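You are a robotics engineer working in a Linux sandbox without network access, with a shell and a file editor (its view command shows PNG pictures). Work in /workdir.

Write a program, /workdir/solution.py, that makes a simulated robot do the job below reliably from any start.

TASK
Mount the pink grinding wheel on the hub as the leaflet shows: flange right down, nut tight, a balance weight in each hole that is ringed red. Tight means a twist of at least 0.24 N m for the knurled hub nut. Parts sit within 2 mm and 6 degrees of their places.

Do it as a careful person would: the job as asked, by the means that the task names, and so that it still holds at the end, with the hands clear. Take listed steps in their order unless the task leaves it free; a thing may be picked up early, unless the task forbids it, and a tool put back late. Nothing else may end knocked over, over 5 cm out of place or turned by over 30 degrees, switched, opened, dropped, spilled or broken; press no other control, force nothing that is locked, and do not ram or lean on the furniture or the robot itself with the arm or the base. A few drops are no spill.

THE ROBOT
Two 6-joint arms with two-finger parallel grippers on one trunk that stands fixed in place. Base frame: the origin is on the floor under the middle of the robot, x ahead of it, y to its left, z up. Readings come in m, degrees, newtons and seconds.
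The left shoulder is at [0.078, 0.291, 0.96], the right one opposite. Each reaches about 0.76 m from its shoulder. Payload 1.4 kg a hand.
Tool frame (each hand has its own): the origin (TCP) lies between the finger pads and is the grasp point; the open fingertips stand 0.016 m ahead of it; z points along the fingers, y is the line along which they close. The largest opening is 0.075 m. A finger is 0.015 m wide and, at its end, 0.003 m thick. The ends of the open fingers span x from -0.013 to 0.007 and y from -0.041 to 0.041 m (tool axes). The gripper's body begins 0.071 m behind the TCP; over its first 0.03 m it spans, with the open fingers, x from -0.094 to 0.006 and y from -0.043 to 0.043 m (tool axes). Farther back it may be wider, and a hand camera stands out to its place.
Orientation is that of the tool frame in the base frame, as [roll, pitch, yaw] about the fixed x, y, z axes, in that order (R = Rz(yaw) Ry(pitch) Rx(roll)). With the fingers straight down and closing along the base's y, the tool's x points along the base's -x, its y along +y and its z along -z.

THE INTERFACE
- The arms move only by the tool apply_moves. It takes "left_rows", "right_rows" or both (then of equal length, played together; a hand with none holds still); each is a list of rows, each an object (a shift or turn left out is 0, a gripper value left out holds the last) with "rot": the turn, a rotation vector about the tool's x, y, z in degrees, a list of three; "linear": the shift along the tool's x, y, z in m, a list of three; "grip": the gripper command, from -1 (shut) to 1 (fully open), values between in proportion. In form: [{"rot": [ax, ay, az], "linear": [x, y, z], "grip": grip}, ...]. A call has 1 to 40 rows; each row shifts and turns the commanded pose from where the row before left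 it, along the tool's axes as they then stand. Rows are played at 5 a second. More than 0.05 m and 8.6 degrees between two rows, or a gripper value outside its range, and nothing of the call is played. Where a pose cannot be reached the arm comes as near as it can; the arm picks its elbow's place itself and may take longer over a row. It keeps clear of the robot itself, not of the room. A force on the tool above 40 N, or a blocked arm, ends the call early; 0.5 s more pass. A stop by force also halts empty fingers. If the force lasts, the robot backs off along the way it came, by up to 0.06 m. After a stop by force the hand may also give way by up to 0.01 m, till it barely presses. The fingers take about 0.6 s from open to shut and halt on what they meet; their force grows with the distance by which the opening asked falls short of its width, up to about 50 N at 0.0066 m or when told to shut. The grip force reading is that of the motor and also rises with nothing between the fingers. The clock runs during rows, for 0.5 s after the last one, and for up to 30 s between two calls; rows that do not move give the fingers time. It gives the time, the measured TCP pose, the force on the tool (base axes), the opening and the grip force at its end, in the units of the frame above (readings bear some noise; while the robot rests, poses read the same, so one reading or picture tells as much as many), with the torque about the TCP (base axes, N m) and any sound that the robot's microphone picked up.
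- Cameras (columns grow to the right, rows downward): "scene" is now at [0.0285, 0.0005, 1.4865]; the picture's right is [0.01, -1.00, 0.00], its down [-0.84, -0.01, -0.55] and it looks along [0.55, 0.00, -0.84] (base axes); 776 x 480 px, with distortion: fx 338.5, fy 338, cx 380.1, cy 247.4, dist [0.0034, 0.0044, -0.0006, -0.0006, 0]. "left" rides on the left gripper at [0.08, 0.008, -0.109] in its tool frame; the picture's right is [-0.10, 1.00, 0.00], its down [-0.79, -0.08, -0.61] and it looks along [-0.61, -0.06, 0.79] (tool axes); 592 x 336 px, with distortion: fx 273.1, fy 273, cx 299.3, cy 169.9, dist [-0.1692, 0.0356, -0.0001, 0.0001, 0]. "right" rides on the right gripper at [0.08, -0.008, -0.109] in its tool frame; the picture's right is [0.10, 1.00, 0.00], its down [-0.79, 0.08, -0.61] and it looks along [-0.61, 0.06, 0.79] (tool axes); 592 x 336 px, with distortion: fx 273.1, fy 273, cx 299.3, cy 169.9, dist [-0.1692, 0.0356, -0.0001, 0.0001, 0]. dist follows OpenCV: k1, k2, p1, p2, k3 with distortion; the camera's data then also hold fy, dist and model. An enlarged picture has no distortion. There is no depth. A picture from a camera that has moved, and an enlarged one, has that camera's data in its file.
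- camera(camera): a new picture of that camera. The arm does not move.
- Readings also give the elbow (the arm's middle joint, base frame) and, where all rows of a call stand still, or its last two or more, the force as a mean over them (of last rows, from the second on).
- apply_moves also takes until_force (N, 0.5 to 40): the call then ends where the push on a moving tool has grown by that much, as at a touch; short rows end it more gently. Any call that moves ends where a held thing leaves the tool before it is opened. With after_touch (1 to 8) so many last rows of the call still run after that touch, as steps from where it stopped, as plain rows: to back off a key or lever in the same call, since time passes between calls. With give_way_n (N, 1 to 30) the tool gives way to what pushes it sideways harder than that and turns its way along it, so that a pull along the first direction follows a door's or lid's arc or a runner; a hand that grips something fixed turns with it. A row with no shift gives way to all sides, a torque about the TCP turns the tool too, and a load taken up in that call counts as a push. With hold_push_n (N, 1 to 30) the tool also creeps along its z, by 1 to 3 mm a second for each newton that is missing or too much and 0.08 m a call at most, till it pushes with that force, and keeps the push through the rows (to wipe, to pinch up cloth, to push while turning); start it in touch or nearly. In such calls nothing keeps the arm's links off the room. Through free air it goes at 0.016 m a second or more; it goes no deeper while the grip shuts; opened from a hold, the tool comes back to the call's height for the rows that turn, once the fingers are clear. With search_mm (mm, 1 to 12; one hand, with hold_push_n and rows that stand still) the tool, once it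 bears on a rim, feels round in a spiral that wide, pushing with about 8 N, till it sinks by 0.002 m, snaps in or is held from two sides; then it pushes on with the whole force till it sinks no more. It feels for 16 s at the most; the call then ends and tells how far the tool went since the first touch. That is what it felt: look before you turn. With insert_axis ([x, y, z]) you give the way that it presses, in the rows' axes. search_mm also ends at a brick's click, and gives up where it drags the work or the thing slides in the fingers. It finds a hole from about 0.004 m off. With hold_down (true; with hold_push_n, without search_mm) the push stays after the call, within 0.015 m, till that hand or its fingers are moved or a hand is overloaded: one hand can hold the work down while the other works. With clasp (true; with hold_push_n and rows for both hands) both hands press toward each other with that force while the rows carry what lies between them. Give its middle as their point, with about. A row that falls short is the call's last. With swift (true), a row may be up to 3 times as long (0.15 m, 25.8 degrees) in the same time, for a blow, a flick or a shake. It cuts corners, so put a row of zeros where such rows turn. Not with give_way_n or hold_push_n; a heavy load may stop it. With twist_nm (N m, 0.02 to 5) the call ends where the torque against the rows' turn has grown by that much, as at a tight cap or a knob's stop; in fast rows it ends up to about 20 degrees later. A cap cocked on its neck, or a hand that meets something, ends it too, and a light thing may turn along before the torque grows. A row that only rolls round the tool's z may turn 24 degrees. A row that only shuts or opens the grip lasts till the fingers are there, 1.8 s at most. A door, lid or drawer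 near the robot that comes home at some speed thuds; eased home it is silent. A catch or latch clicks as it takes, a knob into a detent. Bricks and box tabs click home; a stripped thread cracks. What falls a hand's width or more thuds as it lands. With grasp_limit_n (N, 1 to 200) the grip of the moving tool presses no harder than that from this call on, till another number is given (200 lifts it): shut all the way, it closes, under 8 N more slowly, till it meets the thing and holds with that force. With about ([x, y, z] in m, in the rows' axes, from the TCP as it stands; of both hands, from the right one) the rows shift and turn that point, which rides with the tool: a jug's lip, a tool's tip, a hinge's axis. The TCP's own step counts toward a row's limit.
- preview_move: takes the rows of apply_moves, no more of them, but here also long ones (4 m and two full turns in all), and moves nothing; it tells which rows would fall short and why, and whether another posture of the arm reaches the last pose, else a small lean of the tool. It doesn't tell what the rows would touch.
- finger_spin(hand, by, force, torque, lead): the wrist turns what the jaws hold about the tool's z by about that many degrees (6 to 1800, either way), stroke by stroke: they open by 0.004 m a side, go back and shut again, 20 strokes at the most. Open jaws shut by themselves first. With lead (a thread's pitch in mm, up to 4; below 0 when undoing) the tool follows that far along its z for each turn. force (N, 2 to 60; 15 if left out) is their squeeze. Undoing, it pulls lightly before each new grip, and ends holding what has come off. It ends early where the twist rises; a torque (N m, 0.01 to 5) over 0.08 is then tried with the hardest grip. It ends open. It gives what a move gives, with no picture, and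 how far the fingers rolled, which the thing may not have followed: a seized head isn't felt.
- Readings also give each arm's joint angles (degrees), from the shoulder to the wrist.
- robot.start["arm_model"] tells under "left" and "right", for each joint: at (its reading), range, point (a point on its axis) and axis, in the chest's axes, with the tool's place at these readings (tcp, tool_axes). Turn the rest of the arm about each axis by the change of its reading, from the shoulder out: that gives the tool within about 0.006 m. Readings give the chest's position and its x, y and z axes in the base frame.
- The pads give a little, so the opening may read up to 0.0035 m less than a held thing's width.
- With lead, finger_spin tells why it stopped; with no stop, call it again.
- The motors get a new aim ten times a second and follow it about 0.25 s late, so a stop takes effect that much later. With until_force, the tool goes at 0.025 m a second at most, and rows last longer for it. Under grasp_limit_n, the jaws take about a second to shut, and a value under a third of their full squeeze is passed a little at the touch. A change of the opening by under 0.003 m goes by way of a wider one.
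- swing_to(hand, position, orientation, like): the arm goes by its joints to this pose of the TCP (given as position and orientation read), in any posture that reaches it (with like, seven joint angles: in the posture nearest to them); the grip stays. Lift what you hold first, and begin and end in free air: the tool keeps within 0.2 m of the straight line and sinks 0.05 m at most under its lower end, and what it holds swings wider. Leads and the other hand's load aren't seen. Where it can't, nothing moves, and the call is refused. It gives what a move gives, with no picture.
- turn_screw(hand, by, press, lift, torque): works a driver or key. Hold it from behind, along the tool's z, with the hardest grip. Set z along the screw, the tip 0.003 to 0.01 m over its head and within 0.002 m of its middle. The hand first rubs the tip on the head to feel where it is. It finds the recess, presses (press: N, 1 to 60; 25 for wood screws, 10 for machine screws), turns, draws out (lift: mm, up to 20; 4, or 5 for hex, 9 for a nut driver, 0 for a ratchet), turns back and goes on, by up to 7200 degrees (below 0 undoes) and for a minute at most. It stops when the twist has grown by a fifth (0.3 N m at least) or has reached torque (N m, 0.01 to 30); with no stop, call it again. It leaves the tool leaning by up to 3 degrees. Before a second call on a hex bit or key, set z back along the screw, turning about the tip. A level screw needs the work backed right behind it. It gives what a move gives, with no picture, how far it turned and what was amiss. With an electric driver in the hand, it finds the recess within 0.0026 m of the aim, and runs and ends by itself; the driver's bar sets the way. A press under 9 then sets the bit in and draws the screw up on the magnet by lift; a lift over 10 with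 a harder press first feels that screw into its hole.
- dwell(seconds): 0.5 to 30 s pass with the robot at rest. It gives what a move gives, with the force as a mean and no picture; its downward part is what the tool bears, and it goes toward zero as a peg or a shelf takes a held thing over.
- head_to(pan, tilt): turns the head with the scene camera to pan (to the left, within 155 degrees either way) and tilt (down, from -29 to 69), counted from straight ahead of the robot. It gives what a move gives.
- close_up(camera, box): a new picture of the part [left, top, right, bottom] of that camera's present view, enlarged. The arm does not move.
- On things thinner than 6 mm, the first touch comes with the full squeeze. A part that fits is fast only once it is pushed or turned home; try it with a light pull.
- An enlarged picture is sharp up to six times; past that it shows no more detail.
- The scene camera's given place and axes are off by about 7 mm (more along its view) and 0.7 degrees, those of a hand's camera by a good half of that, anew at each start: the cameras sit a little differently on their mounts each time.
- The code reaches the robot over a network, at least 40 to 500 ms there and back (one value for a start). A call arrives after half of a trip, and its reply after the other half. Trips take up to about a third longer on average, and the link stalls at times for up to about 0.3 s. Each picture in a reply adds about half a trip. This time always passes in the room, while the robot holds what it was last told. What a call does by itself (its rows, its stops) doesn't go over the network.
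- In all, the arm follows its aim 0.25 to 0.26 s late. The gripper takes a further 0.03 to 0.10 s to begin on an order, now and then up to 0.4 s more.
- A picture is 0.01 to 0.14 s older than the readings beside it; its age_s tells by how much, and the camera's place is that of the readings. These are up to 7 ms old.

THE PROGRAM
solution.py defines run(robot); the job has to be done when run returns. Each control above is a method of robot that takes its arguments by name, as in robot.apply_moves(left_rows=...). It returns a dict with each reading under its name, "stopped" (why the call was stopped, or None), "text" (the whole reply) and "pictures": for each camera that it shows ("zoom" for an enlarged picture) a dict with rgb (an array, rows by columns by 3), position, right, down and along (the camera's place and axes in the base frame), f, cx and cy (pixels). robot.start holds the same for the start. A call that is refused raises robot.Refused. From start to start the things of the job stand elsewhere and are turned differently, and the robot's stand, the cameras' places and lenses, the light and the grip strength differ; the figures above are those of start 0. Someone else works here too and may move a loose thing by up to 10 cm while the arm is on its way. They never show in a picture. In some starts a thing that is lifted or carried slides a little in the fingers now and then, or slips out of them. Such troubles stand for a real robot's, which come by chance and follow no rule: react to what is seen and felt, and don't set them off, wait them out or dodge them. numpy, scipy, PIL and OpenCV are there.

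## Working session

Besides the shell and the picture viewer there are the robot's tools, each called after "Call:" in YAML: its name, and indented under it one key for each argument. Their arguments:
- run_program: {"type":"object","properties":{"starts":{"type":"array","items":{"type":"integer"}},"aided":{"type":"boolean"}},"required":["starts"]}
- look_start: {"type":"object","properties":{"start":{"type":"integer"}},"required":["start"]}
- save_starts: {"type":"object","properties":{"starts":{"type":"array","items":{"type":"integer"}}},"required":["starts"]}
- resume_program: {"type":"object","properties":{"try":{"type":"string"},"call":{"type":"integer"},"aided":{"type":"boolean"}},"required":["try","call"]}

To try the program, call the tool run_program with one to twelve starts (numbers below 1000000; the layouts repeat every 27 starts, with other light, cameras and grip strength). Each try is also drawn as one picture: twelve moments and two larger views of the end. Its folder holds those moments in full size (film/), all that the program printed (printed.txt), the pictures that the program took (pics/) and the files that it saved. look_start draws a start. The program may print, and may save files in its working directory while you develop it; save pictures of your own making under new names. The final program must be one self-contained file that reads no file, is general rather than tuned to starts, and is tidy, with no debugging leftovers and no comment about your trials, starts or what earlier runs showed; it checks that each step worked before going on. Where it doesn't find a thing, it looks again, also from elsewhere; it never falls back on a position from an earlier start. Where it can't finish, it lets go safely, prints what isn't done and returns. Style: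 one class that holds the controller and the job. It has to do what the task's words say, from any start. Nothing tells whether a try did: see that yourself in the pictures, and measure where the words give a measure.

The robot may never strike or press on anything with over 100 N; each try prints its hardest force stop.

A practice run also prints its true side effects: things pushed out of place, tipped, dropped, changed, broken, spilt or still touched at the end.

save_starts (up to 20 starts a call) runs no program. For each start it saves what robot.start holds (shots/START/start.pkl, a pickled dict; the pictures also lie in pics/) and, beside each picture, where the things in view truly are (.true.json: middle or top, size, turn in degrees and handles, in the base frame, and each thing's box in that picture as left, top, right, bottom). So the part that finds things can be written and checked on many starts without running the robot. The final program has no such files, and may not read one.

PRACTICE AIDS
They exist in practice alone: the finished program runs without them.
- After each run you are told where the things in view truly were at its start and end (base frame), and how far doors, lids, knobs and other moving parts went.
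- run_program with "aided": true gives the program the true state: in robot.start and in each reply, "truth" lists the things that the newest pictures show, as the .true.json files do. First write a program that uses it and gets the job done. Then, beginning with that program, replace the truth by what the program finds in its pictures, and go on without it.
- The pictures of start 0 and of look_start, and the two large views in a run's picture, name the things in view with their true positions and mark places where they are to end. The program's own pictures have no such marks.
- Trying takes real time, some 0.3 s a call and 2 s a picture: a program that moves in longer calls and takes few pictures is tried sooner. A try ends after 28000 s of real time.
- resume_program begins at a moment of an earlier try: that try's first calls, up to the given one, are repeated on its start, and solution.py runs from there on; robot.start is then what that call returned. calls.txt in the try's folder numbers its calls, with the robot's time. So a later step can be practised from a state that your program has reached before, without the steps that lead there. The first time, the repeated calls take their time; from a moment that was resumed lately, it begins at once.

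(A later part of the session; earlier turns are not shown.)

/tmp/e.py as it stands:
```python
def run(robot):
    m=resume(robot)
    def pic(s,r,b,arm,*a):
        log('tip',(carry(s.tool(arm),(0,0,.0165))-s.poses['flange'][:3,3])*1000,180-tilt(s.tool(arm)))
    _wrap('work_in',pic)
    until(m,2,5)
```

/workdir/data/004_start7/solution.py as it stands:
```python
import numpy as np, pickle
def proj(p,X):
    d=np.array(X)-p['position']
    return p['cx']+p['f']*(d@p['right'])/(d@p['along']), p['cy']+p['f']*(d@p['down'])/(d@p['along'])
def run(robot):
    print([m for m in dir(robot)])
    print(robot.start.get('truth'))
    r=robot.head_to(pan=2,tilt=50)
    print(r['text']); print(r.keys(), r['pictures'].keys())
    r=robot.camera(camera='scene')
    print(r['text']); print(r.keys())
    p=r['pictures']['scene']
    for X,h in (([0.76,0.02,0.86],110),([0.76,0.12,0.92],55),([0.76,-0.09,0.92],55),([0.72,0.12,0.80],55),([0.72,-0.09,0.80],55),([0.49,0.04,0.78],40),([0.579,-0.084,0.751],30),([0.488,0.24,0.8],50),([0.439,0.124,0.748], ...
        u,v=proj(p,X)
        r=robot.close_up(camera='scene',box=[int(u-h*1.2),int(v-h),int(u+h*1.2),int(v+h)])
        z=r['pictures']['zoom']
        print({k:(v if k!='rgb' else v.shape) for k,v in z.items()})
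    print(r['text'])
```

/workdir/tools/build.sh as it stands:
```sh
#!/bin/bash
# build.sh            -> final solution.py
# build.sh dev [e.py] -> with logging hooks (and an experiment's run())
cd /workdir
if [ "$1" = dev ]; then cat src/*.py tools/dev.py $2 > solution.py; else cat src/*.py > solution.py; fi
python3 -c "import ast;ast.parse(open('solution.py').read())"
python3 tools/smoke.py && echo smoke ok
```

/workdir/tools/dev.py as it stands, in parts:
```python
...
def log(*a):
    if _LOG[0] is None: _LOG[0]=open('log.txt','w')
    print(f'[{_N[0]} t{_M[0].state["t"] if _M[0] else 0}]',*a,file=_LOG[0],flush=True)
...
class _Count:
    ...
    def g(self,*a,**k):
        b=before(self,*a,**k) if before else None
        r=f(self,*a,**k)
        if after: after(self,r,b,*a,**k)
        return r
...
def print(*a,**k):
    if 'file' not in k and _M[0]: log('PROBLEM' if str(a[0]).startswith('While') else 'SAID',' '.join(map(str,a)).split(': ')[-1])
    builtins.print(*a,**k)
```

```bash
cd /workdir; grep -E "tip|TEXT|PLAN|PROBLEM" runs/069_start110/log.txt | cut -c1-200 | head; python3 tools/sm.py 069 | cut -c1-200; rm -rf backup/src_069; cp -r src backup/src_069; awk 'length>100{print FILENAME":"FNR": "$0}' src/*; tools/build.sh dev
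```

```text
[112 t148.5] tip [ 6.42  4.18 17.25] 56.30760034523446
[113 t155.1] tip [-38.   -26.06  17.46] 57.59302657543998
[125 t167.5] PLAN flange 21.7 right lean 45 [28. 74. 45. 17.  3.  1.] [ 53.  45. 101.  -5.  22.  21.] [409.37  86.86 738.1 ]
[137 t187.6] TEXT apply_moves ['stopped in row 13 (right hand): the held thing left the tool; the commanded pose is now the measured one']
[138 t191.8] PROBLEM the flange slipped out of the fingers
[151 t204.2] PLAN flange 9.8 right lean 50 [ 22.  76.  43.  17. -24. -24.] [45. 64. 49. 25. 29. 25.] [558.13 111.02 816.08]
[221 t284.4] tip [-85.7  103.9  100.65] 53.12840190658706
== 069_start110 s1 s3 W W <fl .27 0.0 -7.6> 
  #125 fl r45 c21.7: s1 s3 (#137 'stopped in row 13 (right hand): the held thing left the tool; the comma) 
  #138 !! the flange slipped out of the fingers <fl .28 0.1 -7.6> 
  #151 fl r50 c9.8: s1 s3 | s17 d d s20 d d W R <fl .76 0.0 0.9>
smoke ok
```

Call:
run_program:
  starts: [114,115,116,117,118,119,120,121,122,123,124,137]

```text
start 114: the program ran to its end; ended at 987 s after 605 calls; force stops 0; side effects: none; picture: runs/070_start114/film.png
truly, at the start (base frame, m): pink grinding wheel middle [0.538, 0.259, 0.814], turned -76.0 degrees; wheel flange middle [0.597, -0.054, 0.751], turned -71.0 degrees; balance weight middle [0.434, -0.084, 0.751], turned -133.0 degrees; balance weight middle [0.518, -0.189, 0.751], turned -72.0 degrees; knurled hub nut middle [0.375, 0.043, 0.748], turned -162.0 degrees; small beech block middle [0.442, -0.16, 0.751], turned -90.0 degrees; wheel cradle middle [0.538, 0.259, 0.762], turned -76.0 degrees
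truly, at the end (base frame, m): pink grinding wheel middle [0.502, 0.05, 0.81], turned 66.0 degrees; wheel flange middle [0.502, 0.05, 0.829], turned -90.0 degrees; balance weight middle [0.502, 0.081, 0.832], turned -164.0 degrees; balance weight middle [0.524, 0.028, 0.832], turned -41.0 degrees; knurled hub nut middle [0.502, 0.05, 0.848], turned 175.0 degrees
While mounting the flange: the flange is not where it was.
The nut took a twist of 0.48 N m.
Done: wheel, flange, nut and both weights are mounted.

start 115: the program ran to its end; ended at 1310 s after 909 calls; force stops 1, the hardest at 40 N; side effects: none; picture: runs/070_start115/film.png
truly, at the start (base frame, m): pink grinding wheel middle [0.488, 0.24, 0.814], turned -64.0 degrees; wheel flange middle [0.579, -0.084, 0.751], turned -170.0 degrees; balance weight middle [0.385, -0.164, 0.751], turned 35.0 degrees; balance weight middle [0.457, -0.226, 0.751], turned 114.0 degrees; knurled hub nut middle [0.439, 0.123, 0.748], turned -27.0 degrees; small beech block middle [0.442, -0.16, 0.751], turned -90.0 degrees; wheel cradle middle [0.488, 0.24, 0.762], turned -64.0 degrees; bronze cage cover middle [0.602, 0.525, 0.757], turned -90.0 degrees; ribbed beech block middle [0.602, 0.525, 0.747], turned -90.0 degrees; steel roller middle [0.588, 0.624, 0.761], turned -90.0 degrees
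truly, at the end (base frame, m): pink grinding wheel middle [0.502, 0.05, 0.81], turned -84.0 degrees; wheel flange middle [0.502, 0.05, 0.829], turned -92.0 degrees; balance weight middle [0.503, 0.081, 0.832], turned 12.0 degrees; balance weight middle [0.523, 0.028, 0.832], turned 90.0 degrees; knurled hub nut middle [0.502, 0.05, 0.848], turned -65.0 degrees
While mounting the wheel: the wheel slipped out of the fingers.
The nut took a twist of 0.44 N m.
Done: wheel, flange, nut and both weights are mounted.

start 116: the program ran to its end; ended at 996 s after 605 calls; force stops 0; side effects: none; picture: runs/070_start116/film.png
truly, at the start (base frame, m): pink grinding wheel middle [0.508, 0.186, 0.814], turned -109.0 degrees; wheel flange middle [0.615, -0.057, 0.751], turned 117.0 degrees; balance weight middle [0.415, -0.136, 0.751], turned -158.0 degrees; balance weight middle [0.518, -0.234, 0.751], turned 179.0 degrees; knurled hub nut middle [0.475, -0.122, 0.748], turned 109.0 degrees; small beech block middle [0.442, -0.21, 0.751], turned -90.0 degrees; wheel cradle middle [0.508, 0.186, 0.762], turned -109.0 degrees
truly, at the end (base frame, m): pink grinding wheel middle [0.502, 0.0, 0.81], turned -146.0 degrees; wheel flange middle [0.502, 0.0, 0.829], turned -89.0 degrees; balance weight middle [0.502, 0.03, 0.832], turned 172.0 degrees; balance weight middle [0.524, -0.021, 0.832], turned -157.0 degrees; knurled hub nut middle [0.502, 0.0, 0.848], turned 109.0 degrees
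The nut took a twist of 0.63 N m.
Done: wheel, flange, nut and both weights are mounted.

start 117: the program ran to its end; ended at 901 s after 566 calls; force stops 0; side effects: none; picture: runs/070_start117/film.png
truly, at the start (base frame, m): pink grinding wheel middle [0.529, 0.245, 0.814], turned -116.0 degrees; wheel flange middle [0.596, -0.147, 0.751], turned 77.0 degrees; balance weight middle [0.36, -0.128, 0.751], turned 48.0 degrees; balance weight middle [0.382, -0.191, 0.751], turned -119.0 degrees; knurled hub nut middle [0.454, -0.071, 0.748], turned -172.0 degrees; small beech block middle [0.442, -0.16, 0.751], turned -90.0 degrees; wheel cradle middle [0.529, 0.245, 0.762], turned -116.0 degrees
truly, at the end (base frame, m): pink grinding wheel middle [0.502, 0.05, 0.81], turned 127.0 degrees; wheel flange middle [0.502, 0.05, 0.829], turned -90.0 degrees; balance weight middle [0.502, 0.081, 0.832], turned 24.0 degrees; balance weight middle [0.523, 0.028, 0.832], turned -72.0 degrees; knurled hub nut middle [0.502, 0.05, 0.848], turned 107.0 degrees
The nut took a twist of 0.51 N m.
Done: wheel, flange, nut and both weights are mounted.

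start 118: the program ran to its end; ended at 978 s after 756 calls; force stops 0; side effects: none; picture: runs/070_start118/film.png
truly, at the start (base frame, m): pink grinding wheel middle [0.549, 0.112, 0.814], turned -50.0 degrees; wheel flange middle [0.56, -0.177, 0.751], turned 122.0 degrees; balance weight middle [0.451, -0.181, 0.751], turned -179.0 degrees; balance weight middle [0.504, -0.302, 0.751], turned -17.0 degrees; knurled hub nut middle [0.352, -0.051, 0.748], turned 42.0 degrees; small beech block middle [0.442, -0.26, 0.751], turned -90.0 degrees; wheel cradle middle [0.549, 0.112, 0.762], turned -50.0 degrees
truly, at the end (base frame, m): pink grinding wheel middle [0.502, -0.05, 0.81], turned -61.0 degrees; wheel flange middle [0.502, -0.05, 0.829], turned -90.0 degrees; balance weight middle [0.502, -0.019, 0.832], turned 151.0 degrees; balance weight middle [0.524, -0.071, 0.832], turned 61.0 degrees; knurled hub nut middle [0.502, -0.05, 0.848], turned 10.0 degrees
The nut took a twist of 0.43 N m.
Done: wheel, flange, nut and both weights are mounted.

start 119: the program ran to its end; ended at 853 s after 538 calls; force stops 0; side effects: none; picture: runs/070_start119/film.png
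truly, at the start (base frame, m): pink grinding wheel middle [0.539, 0.359, 0.814], turned -54.0 degrees; wheel flange middle [0.559, 0.076, 0.751], turned -132.0 degrees; balance weight middle [0.311, -0.031, 0.751], turned 158.0 degrees; balance weight middle [0.323, -0.108, 0.751], turned 103.0 degrees; knurled hub nut middle [0.388, 0.025, 0.748], turned -146.0 degrees; small beech block middle [0.392, -0.06, 0.751], turned -90.0 degrees; wheel cradle middle [0.539, 0.359, 0.762], turned -54.0 degrees
truly, at the end (base frame, m): pink grinding wheel middle [0.452, 0.15, 0.81], turned -41.0 degrees; wheel flange middle [0.452, 0.15, 0.829], turned -90.0 degrees; balance weight middle [0.474, 0.129, 0.832], turned 135.0 degrees; balance weight middle [0.452, 0.181, 0.832], turned 79.0 degrees; knurled hub nut middle [0.452, 0.15, 0.848], turned -162.0 degrees
The nut took a twist of 0.45 N m.
Done: wheel, flange, nut and both weights are mounted.

start 120: the program ran to its end; ended at 939 s after 569 calls; force stops 0; side effects: none; picture: runs/070_start120/film.png
truly, at the start (base frame, m): pink grinding wheel middle [0.561, 0.197, 0.814], turned -106.0 degrees; wheel flange middle [0.542, -0.151, 0.751], turned 163.0 degrees; balance weight middle [0.336, -0.059, 0.751], turned 176.0 degrees; balance weight middle [0.42, -0.224, 0.751], turned 115.0 degrees; knurled hub nut middle [0.329, -0.037, 0.748], turned -75.0 degrees; small beech block middle [0.442, -0.16, 0.751], turned -90.0 degrees; wheel cradle middle [0.561, 0.197, 0.762], turned -106.0 degrees
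truly, at the end (base frame, m): pink grinding wheel middle [0.502, 0.05, 0.81], turned -155.0 degrees; wheel flange middle [0.502, 0.05, 0.829], turned -90.0 degrees; balance weight middle [0.502, 0.081, 0.832], turned 144.0 degrees; balance weight middle [0.524, 0.028, 0.832], turned 115.0 degrees; knurled hub nut middle [0.502, 0.05, 0.848], turned -60.0 degrees
While mounting the flange: the flange is not where it was.
The nut took a twist of 0.75 N m.
Done: wheel, flange, nut and both weights are mounted.

start 121: the program ran to its end; ended at 827 s after 629 calls; force stops 0; side effects: none; picture: runs/070_start121/film.png
truly, at the start (base frame, m): pink grinding wheel middle [0.416, 0.332, 0.814], turned -117.0 degrees; wheel flange middle [0.554, -0.006, 0.751], turned -45.0 degrees; balance weight middle [0.299, 0.0, 0.751], turned 98.0 degrees; balance weight middle [0.327, -0.109, 0.751], turned -15.0 degrees; knurled hub nut middle [0.302, 0.065, 0.748], turned -109.0 degrees; small beech block middle [0.392, -0.06, 0.751], turned -90.0 degrees; wheel cradle middle [0.416, 0.332, 0.762], turned -117.0 degrees
truly, at the end (base frame, m): pink grinding wheel middle [0.452, 0.15, 0.81], turned 120.0 degrees; wheel flange middle [0.452, 0.15, 0.829], turned -90.0 degrees; balance weight middle [0.474, 0.128, 0.832], turned 69.0 degrees; balance weight middle [0.452, 0.181, 0.832], turned -45.0 degrees; knurled hub nut middle [0.452, 0.15, 0.848], turned -124.0 degrees; wheel cradle middle [0.416, 0.332, 0.762], turned -117.0 degrees
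While mounting the flange: the flange is not where it was.
The nut took a twist of 0.40 N m.
Done: wheel, flange, nut and both weights are mounted.

start 122: the program ran to its end; ended at 834 s after 510 calls; force stops 0; side effects: none; picture: runs/070_start122/film.png
truly, at the start (base frame, m): pink grinding wheel middle [0.381, 0.17, 0.814], turned -108.0 degrees; wheel flange middle [0.627, -0.083, 0.751], turned -137.0 degrees; balance weight middle [0.367, -0.113, 0.751], turned -31.0 degrees; balance weight middle [0.373, -0.233, 0.751], turned -139.0 degrees; knurled hub nut middle [0.411, -0.061, 0.748], turned -4.0 degrees; wheel cradle middle [0.381, 0.17, 0.762], turned -108.0 degrees; small beech block middle [0.442, -0.21, 0.751], turned -90.0 degrees
truly, at the end (base frame, m): pink grinding wheel middle [0.502, 0.0, 0.81], turned -94.0 degrees; wheel flange middle [0.502, 0.0, 0.829], turned -90.0 degrees; balance weight middle [0.502, 0.031, 0.832], turned -64.0 degrees; balance weight middle [0.524, -0.021, 0.832], turned -25.0 degrees; knurled hub nut middle [0.502, 0.0, 0.848], turned -48.0 degrees
The nut took a twist of 0.46 N m.
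Done: wheel, flange, nut and both weights are mounted.

start 123: the program ran to its end; ended at 767 s after 531 calls; force stops 0; side effects: none; picture: runs/070_start123/film.png
truly, at the start (base frame, m): pink grinding wheel middle [0.391, 0.361, 0.814], turned -50.0 degrees; wheel flange middle [0.575, 0.124, 0.751], turned -65.0 degrees; balance weight middle [0.36, 0.053, 0.751], turned -95.0 degrees; balance weight middle [0.45, -0.079, 0.751], turned -148.0 degrees; knurled hub nut middle [0.359, 0.102, 0.748], turned -161.0 degrees; small beech block middle [0.392, -0.06, 0.751], turned -90.0 degrees; wheel cradle middle [0.391, 0.361, 0.762], turned -50.0 degrees
truly, at the end (base frame, m): pink grinding wheel middle [0.452, 0.15, 0.81], turned -66.0 degrees; wheel flange middle [0.452, 0.15, 0.829], turned -90.0 degrees; balance weight middle [0.474, 0.129, 0.832], turned -132.0 degrees; balance weight middle [0.452, 0.181, 0.832], turned 167.0 degrees; knurled hub nut middle [0.452, 0.15, 0.848], turned 129.0 degrees; wheel cradle middle [0.392, 0.363, 0.762], turned -50.0 degrees
The nut took a twist of 0.39 N m.
Done: wheel, flange, nut and both weights are mounted.

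start 124: the program ran to its end; ended at 824 s after 522 calls; force stops 0; side effects: none; picture: runs/070_start124/film.png
truly, at the start (base frame, m): pink grinding wheel middle [0.409, 0.233, 0.814], turned -56.0 degrees; wheel flange middle [0.56, -0.164, 0.751], turned -30.0 degrees; balance weight middle [0.386, -0.127, 0.751], turned -74.0 degrees; balance weight middle [0.417, -0.224, 0.751], turned 64.0 degrees; knurled hub nut middle [0.39, -0.004, 0.748], turned 168.0 degrees; small beech block middle [0.442, -0.16, 0.751], turned -90.0 degrees; wheel cradle middle [0.409, 0.233, 0.762], turned -56.0 degrees
truly, at the end (base frame, m): pink grinding wheel middle [0.502, 0.05, 0.81], turned -71.0 degrees; wheel flange middle [0.502, 0.05, 0.829], turned -91.0 degrees; balance weight middle [0.503, 0.081, 0.832], turned -119.0 degrees; balance weight middle [0.523, 0.028, 0.832], turned 71.0 degrees; knurled hub nut middle [0.502, 0.05, 0.848], turned 130.0 degrees
The nut took a twist of 0.48 N m.
Done: wheel, flange, nut and both weights are mounted.

start 137: the program ran to its end; ended at 430 s after 391 calls; force stops 0; side effects: none; picture: runs/070_start137/film.png
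truly, at the start (base frame, m): pink grinding wheel middle [0.46, 0.215, 0.814], turned -103.0 degrees; wheel flange middle [0.678, 0.025, 0.751], turned -43.0 degrees; balance weight middle [0.444, -0.148, 0.751], turned 89.0 degrees; balance weight middle [0.562, -0.193, 0.751], turned 48.0 degrees; knurled hub nut middle [0.441, -0.007, 0.748], turned 57.0 degrees; wheel cradle middle [0.46, 0.215, 0.762], turned -103.0 degrees; small beech block middle [0.492, -0.11, 0.751], turned -90.0 degrees
truly, at the end (base frame, m): pink grinding wheel middle [0.552, 0.1, 0.81], turned 147.0 degrees; wheel flange middle [0.734, 0.088, 0.751], turned 95.0 degrees; balance weight middle [0.444, -0.148, 0.751], turned 89.0 degrees; balance weight middle [0.562, -0.193, 0.751], turned 48.0 degrees; knurled hub nut middle [0.441, -0.007, 0.748], turned 57.0 degrees
While mounting the flange: the flange slipped out of the fingers.
While mounting the flange: the flange slipped out of the fingers.
While mounting the flange: the flange is not where it was.
While mounting the flange: the flange is not where it was.
While mounting the flange: there is no safe way to grip the flange.
While mounting the flange: the flange is nowhere to be seen.
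While mounting the flange: there is no safe way to grip the flange.
While mounting the flange: there is no safe way to grip the flange.
Not mounted: flange, nut, first weight, second weight
```

```bash
cd /workdir; python3 tools/sm.py 070 137 115 | cut -c1-260; grep -E "PLAN|PROBLEM|TEXT|grip \(0,\)|SET_DOWN|PICK" runs/070_start137/log.txt | cut -c1-190; grep -A1 "INSPECT flange" runs/070_start137/log.txt | grep "fit flange" | cut -c1-150; for f in runs/070_start137/cp*flange.pkl; do n=$(basename $f | cut -c3-6); cp $f data/cp/s137_$((10#$n)).pkl; done; ls data/cp | grep s137
```

```text
== 070_start115 <wh .16 -1.3 -21.5> 
  #35 wh l90 c2.7: s1 s2 | (#47 'stopped in row 8 (left hand): the held thing left the tool; the command) 
  #48 !! the wheel slipped out of the fingers. <wh .17 3.5 -17.4> 
  #62 wh l15 c6.4: s1 s5 s13 d d W R <wh .84 -0.7 7.1> s1 s7 W <wh .80 -0.2 1.0> 
  #136 fl r30 c2.9: s1 s1 | s8 d s35 d W R <fl .84 0.2 0.7> 
  #221 nu l20 c4.2: s1 s40 | (#283 'stopped in row 4 (left hand): the force on the tool passed its limit at) s24 d W W s32 d R <fl .78 -0.2 0.7> <nu .78 0.1 9.9> 
  #360 screw: s5 169x ..0.26 0.34 0.43 0.46 0.55 <fl .80 0.2 0.3> <nu .76 -0.0 0.7> 
  #748 fi l25 c2.6: s1 s9 | s38 d R <fl .81 0.2 0.3> <fi .76 0.4 0.4> 
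  #827 se r40 c10.1: s3 s5 | s41 d W R <fl .79 0.2 0.3> <se .82 -0.1 0.5>
== 070_start137 <wh .15 -4.9 -15.7> 
  #38 wh r90 c1.8: s3 | s11 d s11 d W R <wh .85 0.2 0.3> s5 W W <fl .25 0.4 -7.9> 
  #131 fl r50 c7.2: s1 s3 (#143 'stopped in row 13 (right hand): the held thing left the tool; the comma) 
  #144 !! the flange slipped out of the fingers. <fl .25 0.3 -7.9> 
  #157 fl r45 c16.9: s1 s5 |DOWN (#172 'stopped in row 11 (right hand): the held thing left the tool; the comma) 
  #173 !! the flange slipped out of the fingers. <fl .23 0.6 -7.9> 
  #207 fl r20 c12.0: 
  #210 !! the flange is not where it was. <fl .25 0.6 -7.9> 
  #240 fl r45 c4.1: 
  #243 !! the flange is not where it was. <fl .25 0.7 -7.9> 
  #273 !! there is no safe way to grip the flange. <fl .24 0.1 -7.8> 
  #317 !! the flange is nowhere to be seen. <fl .25 0.2 -7.8> 
  #346 !! there is no safe way to grip the flange. <fl .23 0.3 -7.9> 
  #375 !! there is no safe way to grip the flange. <fl .25 0.1 -7.8>
[38 t52.7] PLAN wheel 1.8 right lean 90 [ 44.  52.  78.  -2. -26. -19.] [ 54.  68.  98. -70.  55.  94.] [546.88 101.54 810.1 ]
[38 t52.7] PICK ['right', 'wheel', 'wheel', 0.02]
[48 t76.0]   grip (0,) 0.0158 53.8
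[112 t153.1]   grip (0,) 0.0002 37.3
[131 t184.3] PLAN flange 7.2 right lean 50 [ 21.  77.  41.  21. -28. -29.] [44. 60. 57. 18. 23. 19.] [547.04 101.57 812.26]
[131 t184.3] PICK ['right', 'flange', 'flange', 0.02]
[142 t204.7]   grip (0,) 0.0321 54.0
[143 t204.7] TEXT apply_moves ['stopped in row 13 (right hand): the held thing left the tool; the commanded pose is now the measured one']
[144 t209.4] PROBLEM the flange slipped out of the fingers.
[157 t222.0] PLAN flange 16.9 right lean 45 [28. 74. 45. 17.  4.  2.] [ 52.  44. 106. -12.  17.  16.] [396.5   76.39 734.27]
[157 t222.0] PICK ['right', 'flange', 'flange', 0.025]
[170 t243.4]   grip (0,) 0.0322 54.1
[171 t246.6] SET_DOWN ['right']
[172 t246.6] TEXT apply_moves ['stopped in row 11 (right hand): the held thing left the tool; the commanded pose is now the measured one']
[173 t250.3] PROBLEM the flange slipped out of the fingers.
[207 t280.5] PLAN flange 12.0 right lean 20 [-25.  40.  99.  38.   8.  60.] [ 46.  59.  66.  42. -12. -42.] [396.5   76.39 734.27]
[207 t280.5] PICK ['right', 'flange', 'flange', 0.03]
[210 t286.0] PROBLEM the flange is not where it was.
[240 t309.8] PLAN flange 4.1 right lean 45 [-15.  32. 118.  14.  30.  60.] [39. 60. 54. 22. -3. -5.] [547.04 101.57 812.26]
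[240 t309.8] PICK ['right', 'flange', 'flange', 0.035]
[243 t315.1] PROBLEM the flange is not where it was.
[273 t339.2] PROBLEM there is no safe way to grip the flange.
[317 t377.4] PROBLEM the flange is nowhere to be seen.
[346 t398.3] PROBLEM there is no safe way to grip the flange.
[375 t420.7] PROBLEM there is no safe way to grip the flange.
[128 t184.3]   fit flange q 0.81 d [ 23.3 -22.9  -1.8  -0.2   0.4   1.7] at [633.2  -4.  732.5] tilt 0.4
[154 t222.0]   fit flange q 0.82 d [ 28.  -18.4  -1.9  -0.2   0.3  10.1] at [639.6  -2.2 732.4] tilt 0.4
[183 t262.4]   fit flange q 0.16 d [35.2 38.6 15.5 -0.9  0.7 37.8] at [ 490.  -100.4  749.8] tilt 1.1
[218 t292.5]   fit flange q 0.10 d [ 9.2 30.6 51.3 -0.6  0.4  3.9] at [ 447.7 -129.5  785.5] tilt 0.7
[251 t321.6]   fit flange q 0.14 d [35.5 35.1  0.7 -0.5  1.7 35. ] at [ 480.7 -101.8  735. ] tilt 1.7
[280 t342.8]   fit flange q 0.14 d [27.4 38.1 -3.7 -1.2  1.2  9.3] at [ 483.5 -102.3  730.6] tilt 1.7
[324 t380.1]   fit flange q 0.13 d [ 42.8  32.9 -12.7  -0.9   0.8   9.5] at [ 489.4 -103.   721.5] tilt 1.2
[353 t402.3]   fit flange q 0.15 d [34.9 35.2  1.6 -0.2  1.6 35.3] at [ 480.2 -101.8  735.9] tilt 1.6
[382 t424.8]   fit flange q 0.14 d [28.9 36.8 -1.4 -1.2  1.6 34.2] at [ 482.3 -102.1  732.9] tilt 2.0
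s137_108.pkl
s137_131.pkl
s137_157.pkl
s137_190.pkl
s137_225.pkl
s137_258.pkl
s137_287.pkl
s137_331.pkl
s137_360.pkl
```

View /workdir/runs/070_start137/film.png

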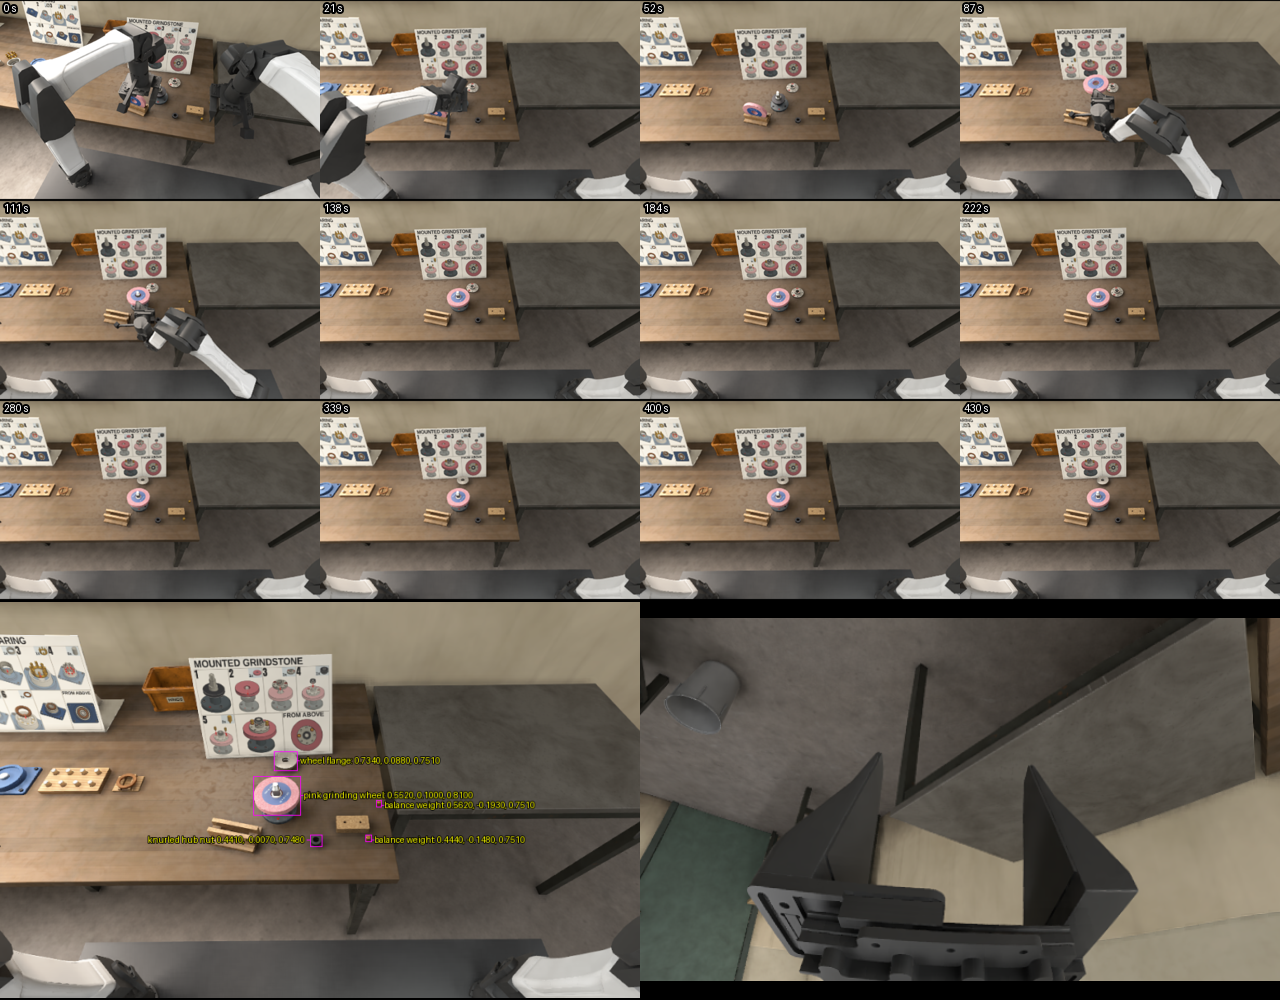

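```bash
cd /workdir; ls runs/070_start137/fit0{13[5-9],14,16,19,20,23}*flange.jpg | tr '\n' ' ' | sed 's/runs.070_start137.//g'; echo; awk -F'[][ ]' '$2>=183 && $2<=275' runs/070_start137/log.txt | grep "fit flange" | awk '$6>0.3' | cut -c1-140; python3 - <<'EOF'
import json,numpy as np,glob,re
np.set_printoptions(precision=1,suppress=True,linewidth=200)
for d in sorted(glob.glob('/workdir/runs/0[567]*')):
    try: L=open(d+'/log.txt').read();P=[json.loads(l) for l in open(d+'/plays.jsonl')]
    except OSError: continue
    for m in re.finditer(r'\[(\d+) t([\d.]+)\] PROBLEM the (\w+ ?\w*) slipped',L):
        pre=L[:m.start()];g=list(re.finditer(r'\[(\d+) t([\d.]+)\] +grip \(0,\) (\S+) (\S+)',pre))[-1];pl=list(re.finditer(r'PLAN.*lean (\d+)',pre))
        tx=re.findall(r'TEXT apply_moves (.{50})',pre[g.end():])
        print(d[-13:],m.group(3),'pick no',len(pl),'lean',pl[-1].group(1) if pl else '','calls after grip',int(m.group(1))-int(g.group(1)),'s %.1f'%(float(m.group(2))-float(g.group(2))),g.group(3),g.group(4),tx[-1:])
EOF
```

```text
fit0137_flange.jpg fit0139_flange.jpg fit0141_flange.jpg fit0160_flange.jpg fit0163_flange.jpg fit0165_flange.jpg fit0167_flange.jpg fit0169_flange.jpg fit0192_flange.jpg fit0193_flange.jpg fit0194_flange.jpg fit0195_flange.jpg fit0196_flange.jpg fit0201_flange.jpg fit0202_flange.jpg fit0203_flange.jpg fit0204_flange.jpg fit0205_flange.jpg fit0230_flange.jpg fit0231_flange.jpg fit0236_flange.jpg fit0237_flange.jpg fit0238_flange.jpg 
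[202 t273.0]   fit flange q 0.37 d [ 30.9 -15.7  -2.4  -0.7   1.4  20.4] at [813.8 297.  731.8] tilt 1.5
[203 t273.0]   fit flange q 0.43 d [-18.    7.8  43.5  -3.8  -1.9   3.2] at [800.7 299.3 777.7] tilt 4.3
[204 t273.0]   fit flange q 0.46 d [-20.8  -5.3  43.5  -4.   -1.9   3.3] at [800.5 299.2 777.8] tilt 4.4
[205 t273.0]   fit flange q 0.35 d [-22.3 -19.7   7.8   9.8  -0.3  13.3] at [ 417.6 -448.8  742.1] tilt 9.8
[217 t292.5]   fit flange q 0.44 d [-26.4  -5.    5.9  -0.1   0.3  -2.2] at [520.6  96.5 837.8] tilt 0.8
[237 t302.9]   fit flange q 0.38 d [ 28.  -13.6   0.4   0.1   1.1  21.2] at [810.5 299.  734.7] tilt 1.1
[238 t302.9]   fit flange q 0.53 d [ 10.6 -22.3   5.   12.3  -0.8  12.8] at [ 420.8 -444.9  739.2] tilt 12.3
[250 t321.6]   fit flange q 0.44 d [-26.4  -5.    5.9  -0.1   0.3  -2.2] at [520.6  96.5 837.8] tilt 0.8
[271 t332.3]   fit flange q 0.44 d [-17.7   7.1  43.4  -3.9  -1.9   3. ] at [801.2 299.4 777.7] tilt 4.4
s/050_start63 wheel pick no 1 lean 90 calls after grip 1 s 3.7 0.016 50.1 []
s/052_start63 wheel pick no 2 lean 90 calls after grip 2 s 5.4 0.0157 50.0 ["['stopped in row 15 (right hand): the held thing l"]
s/053_start57 wheel pick no 2 lean 90 calls after grip 1 s 2.6 0.0158 56.2 []
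s/054_start66 nut pick no 3 lean 20 calls after grip 2 s 4.1 0.0301 52.8 ["['stopped in row 10 (left hand): the held thing le"]
s/054_start69 wheel pick no 1 lean 90 calls after grip 3 s 7.6 0.016 60.1 ["['stopped in row 17 (left hand): the held thing le"]
s/055_start69 wheel pick no 1 lean 20 calls after grip 2 s 4.3 0.0479 59.6 ["['stopped in row 11 (left hand): the held thing le"]
s/062_start77 wheel pick no 1 lean 90 calls after grip 2 s 4.2 0.016 54.3 ["['stopped in row 10 (left hand): the held thing le"]
s/065_start94 flange pick no 2 lean 35 calls after grip 3 s 6.5 0.0321 54.2 ["['heard: thud', 'stopped in row 10 (left hand): th"]
s/065_start97 flange pick no 2 lean 35 calls after grip 2 s 4.0 0.0321 51.3 ["['stopped in row 11 (right hand): the held thing l"]
s/065_start98 nut pick no 5 lean 25 calls after grip 2 s 3.4 0.0305 50.4 ["['stopped in row 10 (left hand): the held thing le"]
s/065_start98 nut pick no 6 lean 25 calls after grip 2 s 3.6 0.0306 50.9 ["['stopped in row 10 (left hand): the held thing le"]
/066_start102 flange pick no 2 lean 40 calls after grip 3 s 6.9 0.0321 55.2 ["['heard: thud', 'stopped in row 8 (right hand): th"]
/066_start111 wheel pick no 1 lean 90 calls after grip 1 s 2.8 0.0159 55.8 []
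/069_start110 flange pick no 1 lean 45 calls after grip 2 s 4.2 0.0322 53.5 ["['stopped in row 13 (right hand): the held thing l"]
/070_start115 wheel pick no 1 lean 90 calls after grip 3 s 6.3 0.0159 54.3 ["['stopped in row 8 (left hand): the held thing lef"]
/070_start137 flange pick no 2 lean 50 calls after grip 2 s 4.7 0.0321 54.0 ["['stopped in row 13 (right hand): the held thing l"]
/070_start137 flange pick no 3 lean 45 calls after grip 3 s 6.9 0.0322 54.1 ["['stopped in row 11 (right hand): the held thing l"]
```

```bash
cd /workdir; awk -F'[][ ]' '$2>=221 && $2<=292' runs/070_start115/log.txt | cut -c1-170 | awk 'NR<22 || NR>48' | grep -v "fit x"
```

```text
[221 t317.0]   fit weight q 0.78 d [ 0.5 -0.6 -0.7 -0.8 -0.1 -0.2] at [ 460.2 -238.4  733. ] tilt 0.8
[221 t317.0] PLAN nut 4.2 left lean 20 [-24.  37. 108.  12.   8.  10.] [-29.  44.  70.  42.   5.   5.] [500.96  41.59 833.59]
[221 t317.0] PICK ['left', 'nut', 'nut', 0.015]
[222 t321.2]   grip (0.075,) 0.0749 0.0
[223 t326.6]     follow l 2 [-23.  29. 107.  21.   8.  11.] err [ 0.09  0.6  -0.82 -0.13  0.01 -0.03] bias [ 0.2 -0.2 -0.4  0.1  0.1  0. ] lag [0.4 1.6 1.  1.7 1.2 1. ]
[224 t326.6]   fit nut q 0.77 d [-1.5  0.9  1.3  0.5 -1.   0. ] at [436.7 114.5 733.4] tilt 0.4
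[225 t328.3]   grip (0.048,) 0.0479 0.1
[226 t330.4]     follow l 1 [-23.  30. 110.  18.   8.  11.] err [-0.16 -0.17 -0.37  0.39 -0.02  0.04] bias [ 0.2 -0.2 -0.3 -0.   0.1  0. ] lag [0.4 1.6 1.  1.7 1.2 1. ]
[227 t330.4]   fit nut q 0.70 d [-0.9 -1.1 -0.2  0.5 -0.9  0. ] at [437.2 112.5 731.9] tilt 0.4
[227 t330.4]   settle 1 calls, left [-1.7  0.4 -2.6  0.   0.2  0.2]
[228 t333.2]     follow l 1 [-23.  35. 109.  14.   8.  10.] err [ 0.48 -0.96 -0.2   1.26  0.39  0.28] bias [ 0.1 -0.  -0.3 -0.2  0.1 -0. ] lag [0.4 1.7 1.  1.8 1.2 1. ]
[229 t333.2]   fit nut q 0.76 d [ 0.   0.3 -0.9  0.4 -0.9  0. ] at [438.2 113.9 731.2] tilt 0.6
[230 t335.5]     follow l 1 [-23.  35. 109.  14.   9.  10.] err [ 0.35 -1.19  0.04  1.15  0.32 -0.06] bias [ 0.1  0.  -0.3 -0.2  0.  -0. ] lag [0.4 1.8 1.  1.9 1.2 1. ]
[231 t335.5]   fit nut q 0.75 d [-0.1  0.2 -0.3  0.4 -0.9  0. ] at [438.  113.8 731.8] tilt 0.6
[232 t337.9]     follow l 1 [-23.  36. 109.  14.  10.  10.] err [ 0.28 -1.1  -0.03  1.17  0.48  0.07] bias [ 0.1  0.1 -0.3 -0.3 -0.1 -0. ] lag [0.4 1.9 1.  1.9 1.1 1. ]
[233 t337.9]   fit nut q 0.75 d [ 0.   0.1  0.   0.5 -0.9  0. ] at [438.2 113.7 732.1] tilt 0.5
[234 t340.5]     tap [-0.09  1.13  0.   -1.14  0.    0.  ] got [-0.31  0.03 -0.1   0.28 -0.07 -0.1 ]
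[235 t340.5]   fit nut q 0.74 d [-0.6 -1.8  0.8  0.5 -0.9  0. ] at [437.5 111.8 732.9] tilt 0.4
[236 t342.9]     follow l 1 [-23.  36. 109.  14.  10.  10.] err [ 0.31 -0.87 -0.01  1.1   0.07  0.12] bias [ 0.1  0.2 -0.3 -0.4 -0.1 -0. ] lag [0.4 1.9 1.  2.  1.1 1. ]
[237 t342.9]   fit nut q 0.73 d [ 1.   1.8 -0.9  0.5 -0.9  0. ] at [439.1 115.4 731.2] tilt 0.4
[238 t345.3]     follow l 1 [-23.  36. 109.  14.  10.  10.] err [ 0.08 -1.08  0.11  1.2   0.11 -0.05] bias [ 0.1  0.2 -0.3 -0.5 -0.1 -0. ] lag [0.4 2.  1.  2.  1.1 1. ]
[266 t378.8]     follow l 1 [-22.  36. 108.  14.  12.  12.] err [ 0.45 -0.64  0.02  1.13  0.53  0.09] bias [ 0.   0.7 -0.3 -1.1 -0.3 -0. ] lag [0.5 2.2 1.  2.4 1.3 1. ]
[267 t378.8]   fit nut q 0.74 d [ 1.   2.  -0.1  0.5 -1.   0. ] at [439.1 115.5 732. ] tilt 0.5
[268 t381.4]     tap [ 0.    0.66  0.   -1.2  -0.06  0.  ] got [ 0.32  0.22 -0.09  0.15  0.94 -0.04]
[268 t381.4]   settle 40 calls, left [ 3.5 -0.9 -2.9  3.5 -2.8  0.7]
[269 t383.3]   grip (0,) 0.0311 53.9
[270 t386.0]     follow l 2 [-22.  30. 105.  24.  13.  12.] err [-0.08  0.47 -0.01 -0.6   0.19  0.16] bias [ 0.   0.5 -0.3 -0.9 -0.3 -0. ] lag [0.5 2.3 1.  2.5 1.3 1. ]
[270 t386.0] PLACE ['left']
[271 t390.6]     follow l 2 [-29.  44.  56.  57.   5.   5.] err [ 0.32  1.25  0.24 -0.46  0.1   0.16] bias [-0.1  0.2 -0.3 -0.8 -0.3 -0.1] lag [0.5 2.2 1.  2.5 1.3 1. ]
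[272 t392.9]     follow l 1 [-29.  43.  62.  49.   5.   5.] err [-0.21  0.37 -0.37 -1.43 -0.44 -0.24] bias [-0.   0.1 -0.2 -0.5 -0.2 -0. ] lag [0.5 2.3 1.1 2.4 1.2 1. ]
[274 t392.9]   fit nut q 0.81 d [ 4.2 -1.9 -2.5  3.8 -3.6  0.2] at [512.4  37.1 872.4] tilt 5.9
[276 t392.9]   fit nut q 0.73 d [-0.2  0.2  0.2 -0.  -0.1  0. ] at [512.2  37.3 872.5] tilt 5.9
[276 t392.9]   SIGHT from seat [11.3 -4.3 39. ] axis [-4.9 -3.6] yaw -178.3
[277 t397.3]     follow l 1 [-27.  45.  63.  51.  10.   6.] err [ 0.25  0.6   0.41 -0.11 -0.47 -0.16] bias [-0.1 -0.1 -0.2 -0.4  0.   0. ] lag [0.4 2.2 1.1 2.4 1.3 1.1]
[279 t397.3]   fit nut q 0.74 d [ 0.1 -0.2 -0.1 -0.1  0.   0. ] at [499.5  41.9 848.9] tilt 1.2
[279 t397.3]   SIGHT from seat [-1.5  0.3 15.3] axis [ 1.2 -1.6] yaw -179.2
[280 t400.4]     tap [ 0.   -0.68  0.   -0.21 -0.1   0.  ] got [-0.21 -1.45  0.03 -1.43 -0.29 -0.05]
[282 t400.4]   fit nut q 0.73 d [-0.  -0.   0.  -0.   0.1 -0. ] at [507.9  38.5 863.1] tilt 1.8
[282 t400.4]   SIGHT from seat [ 7.  -3.  29.6] axis [-1.5 -0.4] yaw -179.1
[283 t400.4] TEXT apply_moves ['stopped in row 4 (left hand): the force on the tool passed its limit at 40 N (the readings are from after the stop); the commanded pose is
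[283 t402.6]   STOPPED at [-27.5  46.3  61.5  50.3   9.7   5.6] F [5.4, -2.6, 3.0] rows 7 [[51.7, 62.5, 49.0], [43.6, 62.5, 49.0], [43.6, 62.5, 49.0]]
[284 t403.6]   RESYNC at [-27.4  46.2  61.6  50.3   9.6   5.6] cmd [-27.7  46.   61.2  49.7   9.8   5.6] F [-1.6, 1.2, -1.2]
[284 t403.6]     tap [0.   0.88 0.   1.19 0.17 0.  ] got [-0.14  2.28 -1.3   0.71 -0.01 -0.12]
[286 t403.6]   fit nut q 0.75 d [-0.7  0.2  0.7  0.4  3.  -0.1] at [506.3  39.1 849.9] tilt 3.0
[286 t403.6]   SIGHT from seat [ 5.3 -2.4 16.3] axis [ 3.2 -1.5] yaw -179.3
[287 t406.6]     follow l 1 [-27.  43.  66.  46.  10.   6.] err [ 0.01 -0.26  0.41 -1.76  0.16  0.02] bias [-0.1 -0.  -0.3 -0.2  0.   0. ] lag [0.4 2.2 1.  2.3 1.3 1. ]
[289 t406.6]   fit nut q 0.75 d [ 0.1 -0.1 -0.1 -0.1  0.   0. ] at [507.8  39.  856.2] tilt 0.5
[289 t406.6]   SIGHT from seat [ 6.9 -2.6 22.6] axis [ 0.5 -0.5] yaw -180.0
[290 t409.5]     follow l 1 [-27.  42.  68.  46.  10.   6.] err [ 0.03 -0.21  0.28  0.2  -0.1   0.1 ] bias [-0.1  0.  -0.4 -0.2  0.   0. ] lag [0.4 2.2 1.  2.3 1.3 1. ]
[292 t409.5]   fit nut q 0.73 d [-0.  0.  0. -0.  0.  0.] at [499.9  42.7 854.8] tilt 1.2
[292 t409.5]   SIGHT from seat [-1.1  1.2 21.2] axis [ 1.5 -0.9] yaw -180.0
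```

```bash
cd /workdir && ls && wc -l src/* && cat tools/build.sh && ls runs | tail -30
```

```text
backup
data
pics
runs
shots
solution.py
src
start0
tools
  137 src/a_geom.py
  220 src/b_vision.py
  124 src/c_arm.py
  369 src/d_class.py
  259 src/e_look.py
  110 src/f_plan.py
  231 src/g_handle.py
   77 src/h_nut.py
   73 src/i_job.py
 1600 total
#!/bin/bash
# build.sh            -> final solution.py
# build.sh dev [e.py] -> with logging hooks (and an experiment's run())
cd /workdir
if [ "$1" = dev ]; then cat src/*.py tools/dev.py $2 > solution.py; else cat src/*.py > solution.py; fi
python3 -c "import ast;ast.parse(open('solution.py').read())"
python3 tools/smoke.py && echo smoke ok
065_start97
065_start98
065_start99
066_start102
066_start103
066_start104
066_start105
066_start106
066_start107
066_start108
066_start109
066_start110
066_start111
066_start112
066_start113
067_start110
068_start110
069_start110
070_start114
070_start115
070_start116
070_start117
070_start118
070_start119
070_start120
070_start121
070_start122
070_start123
070_start124
070_start137
```

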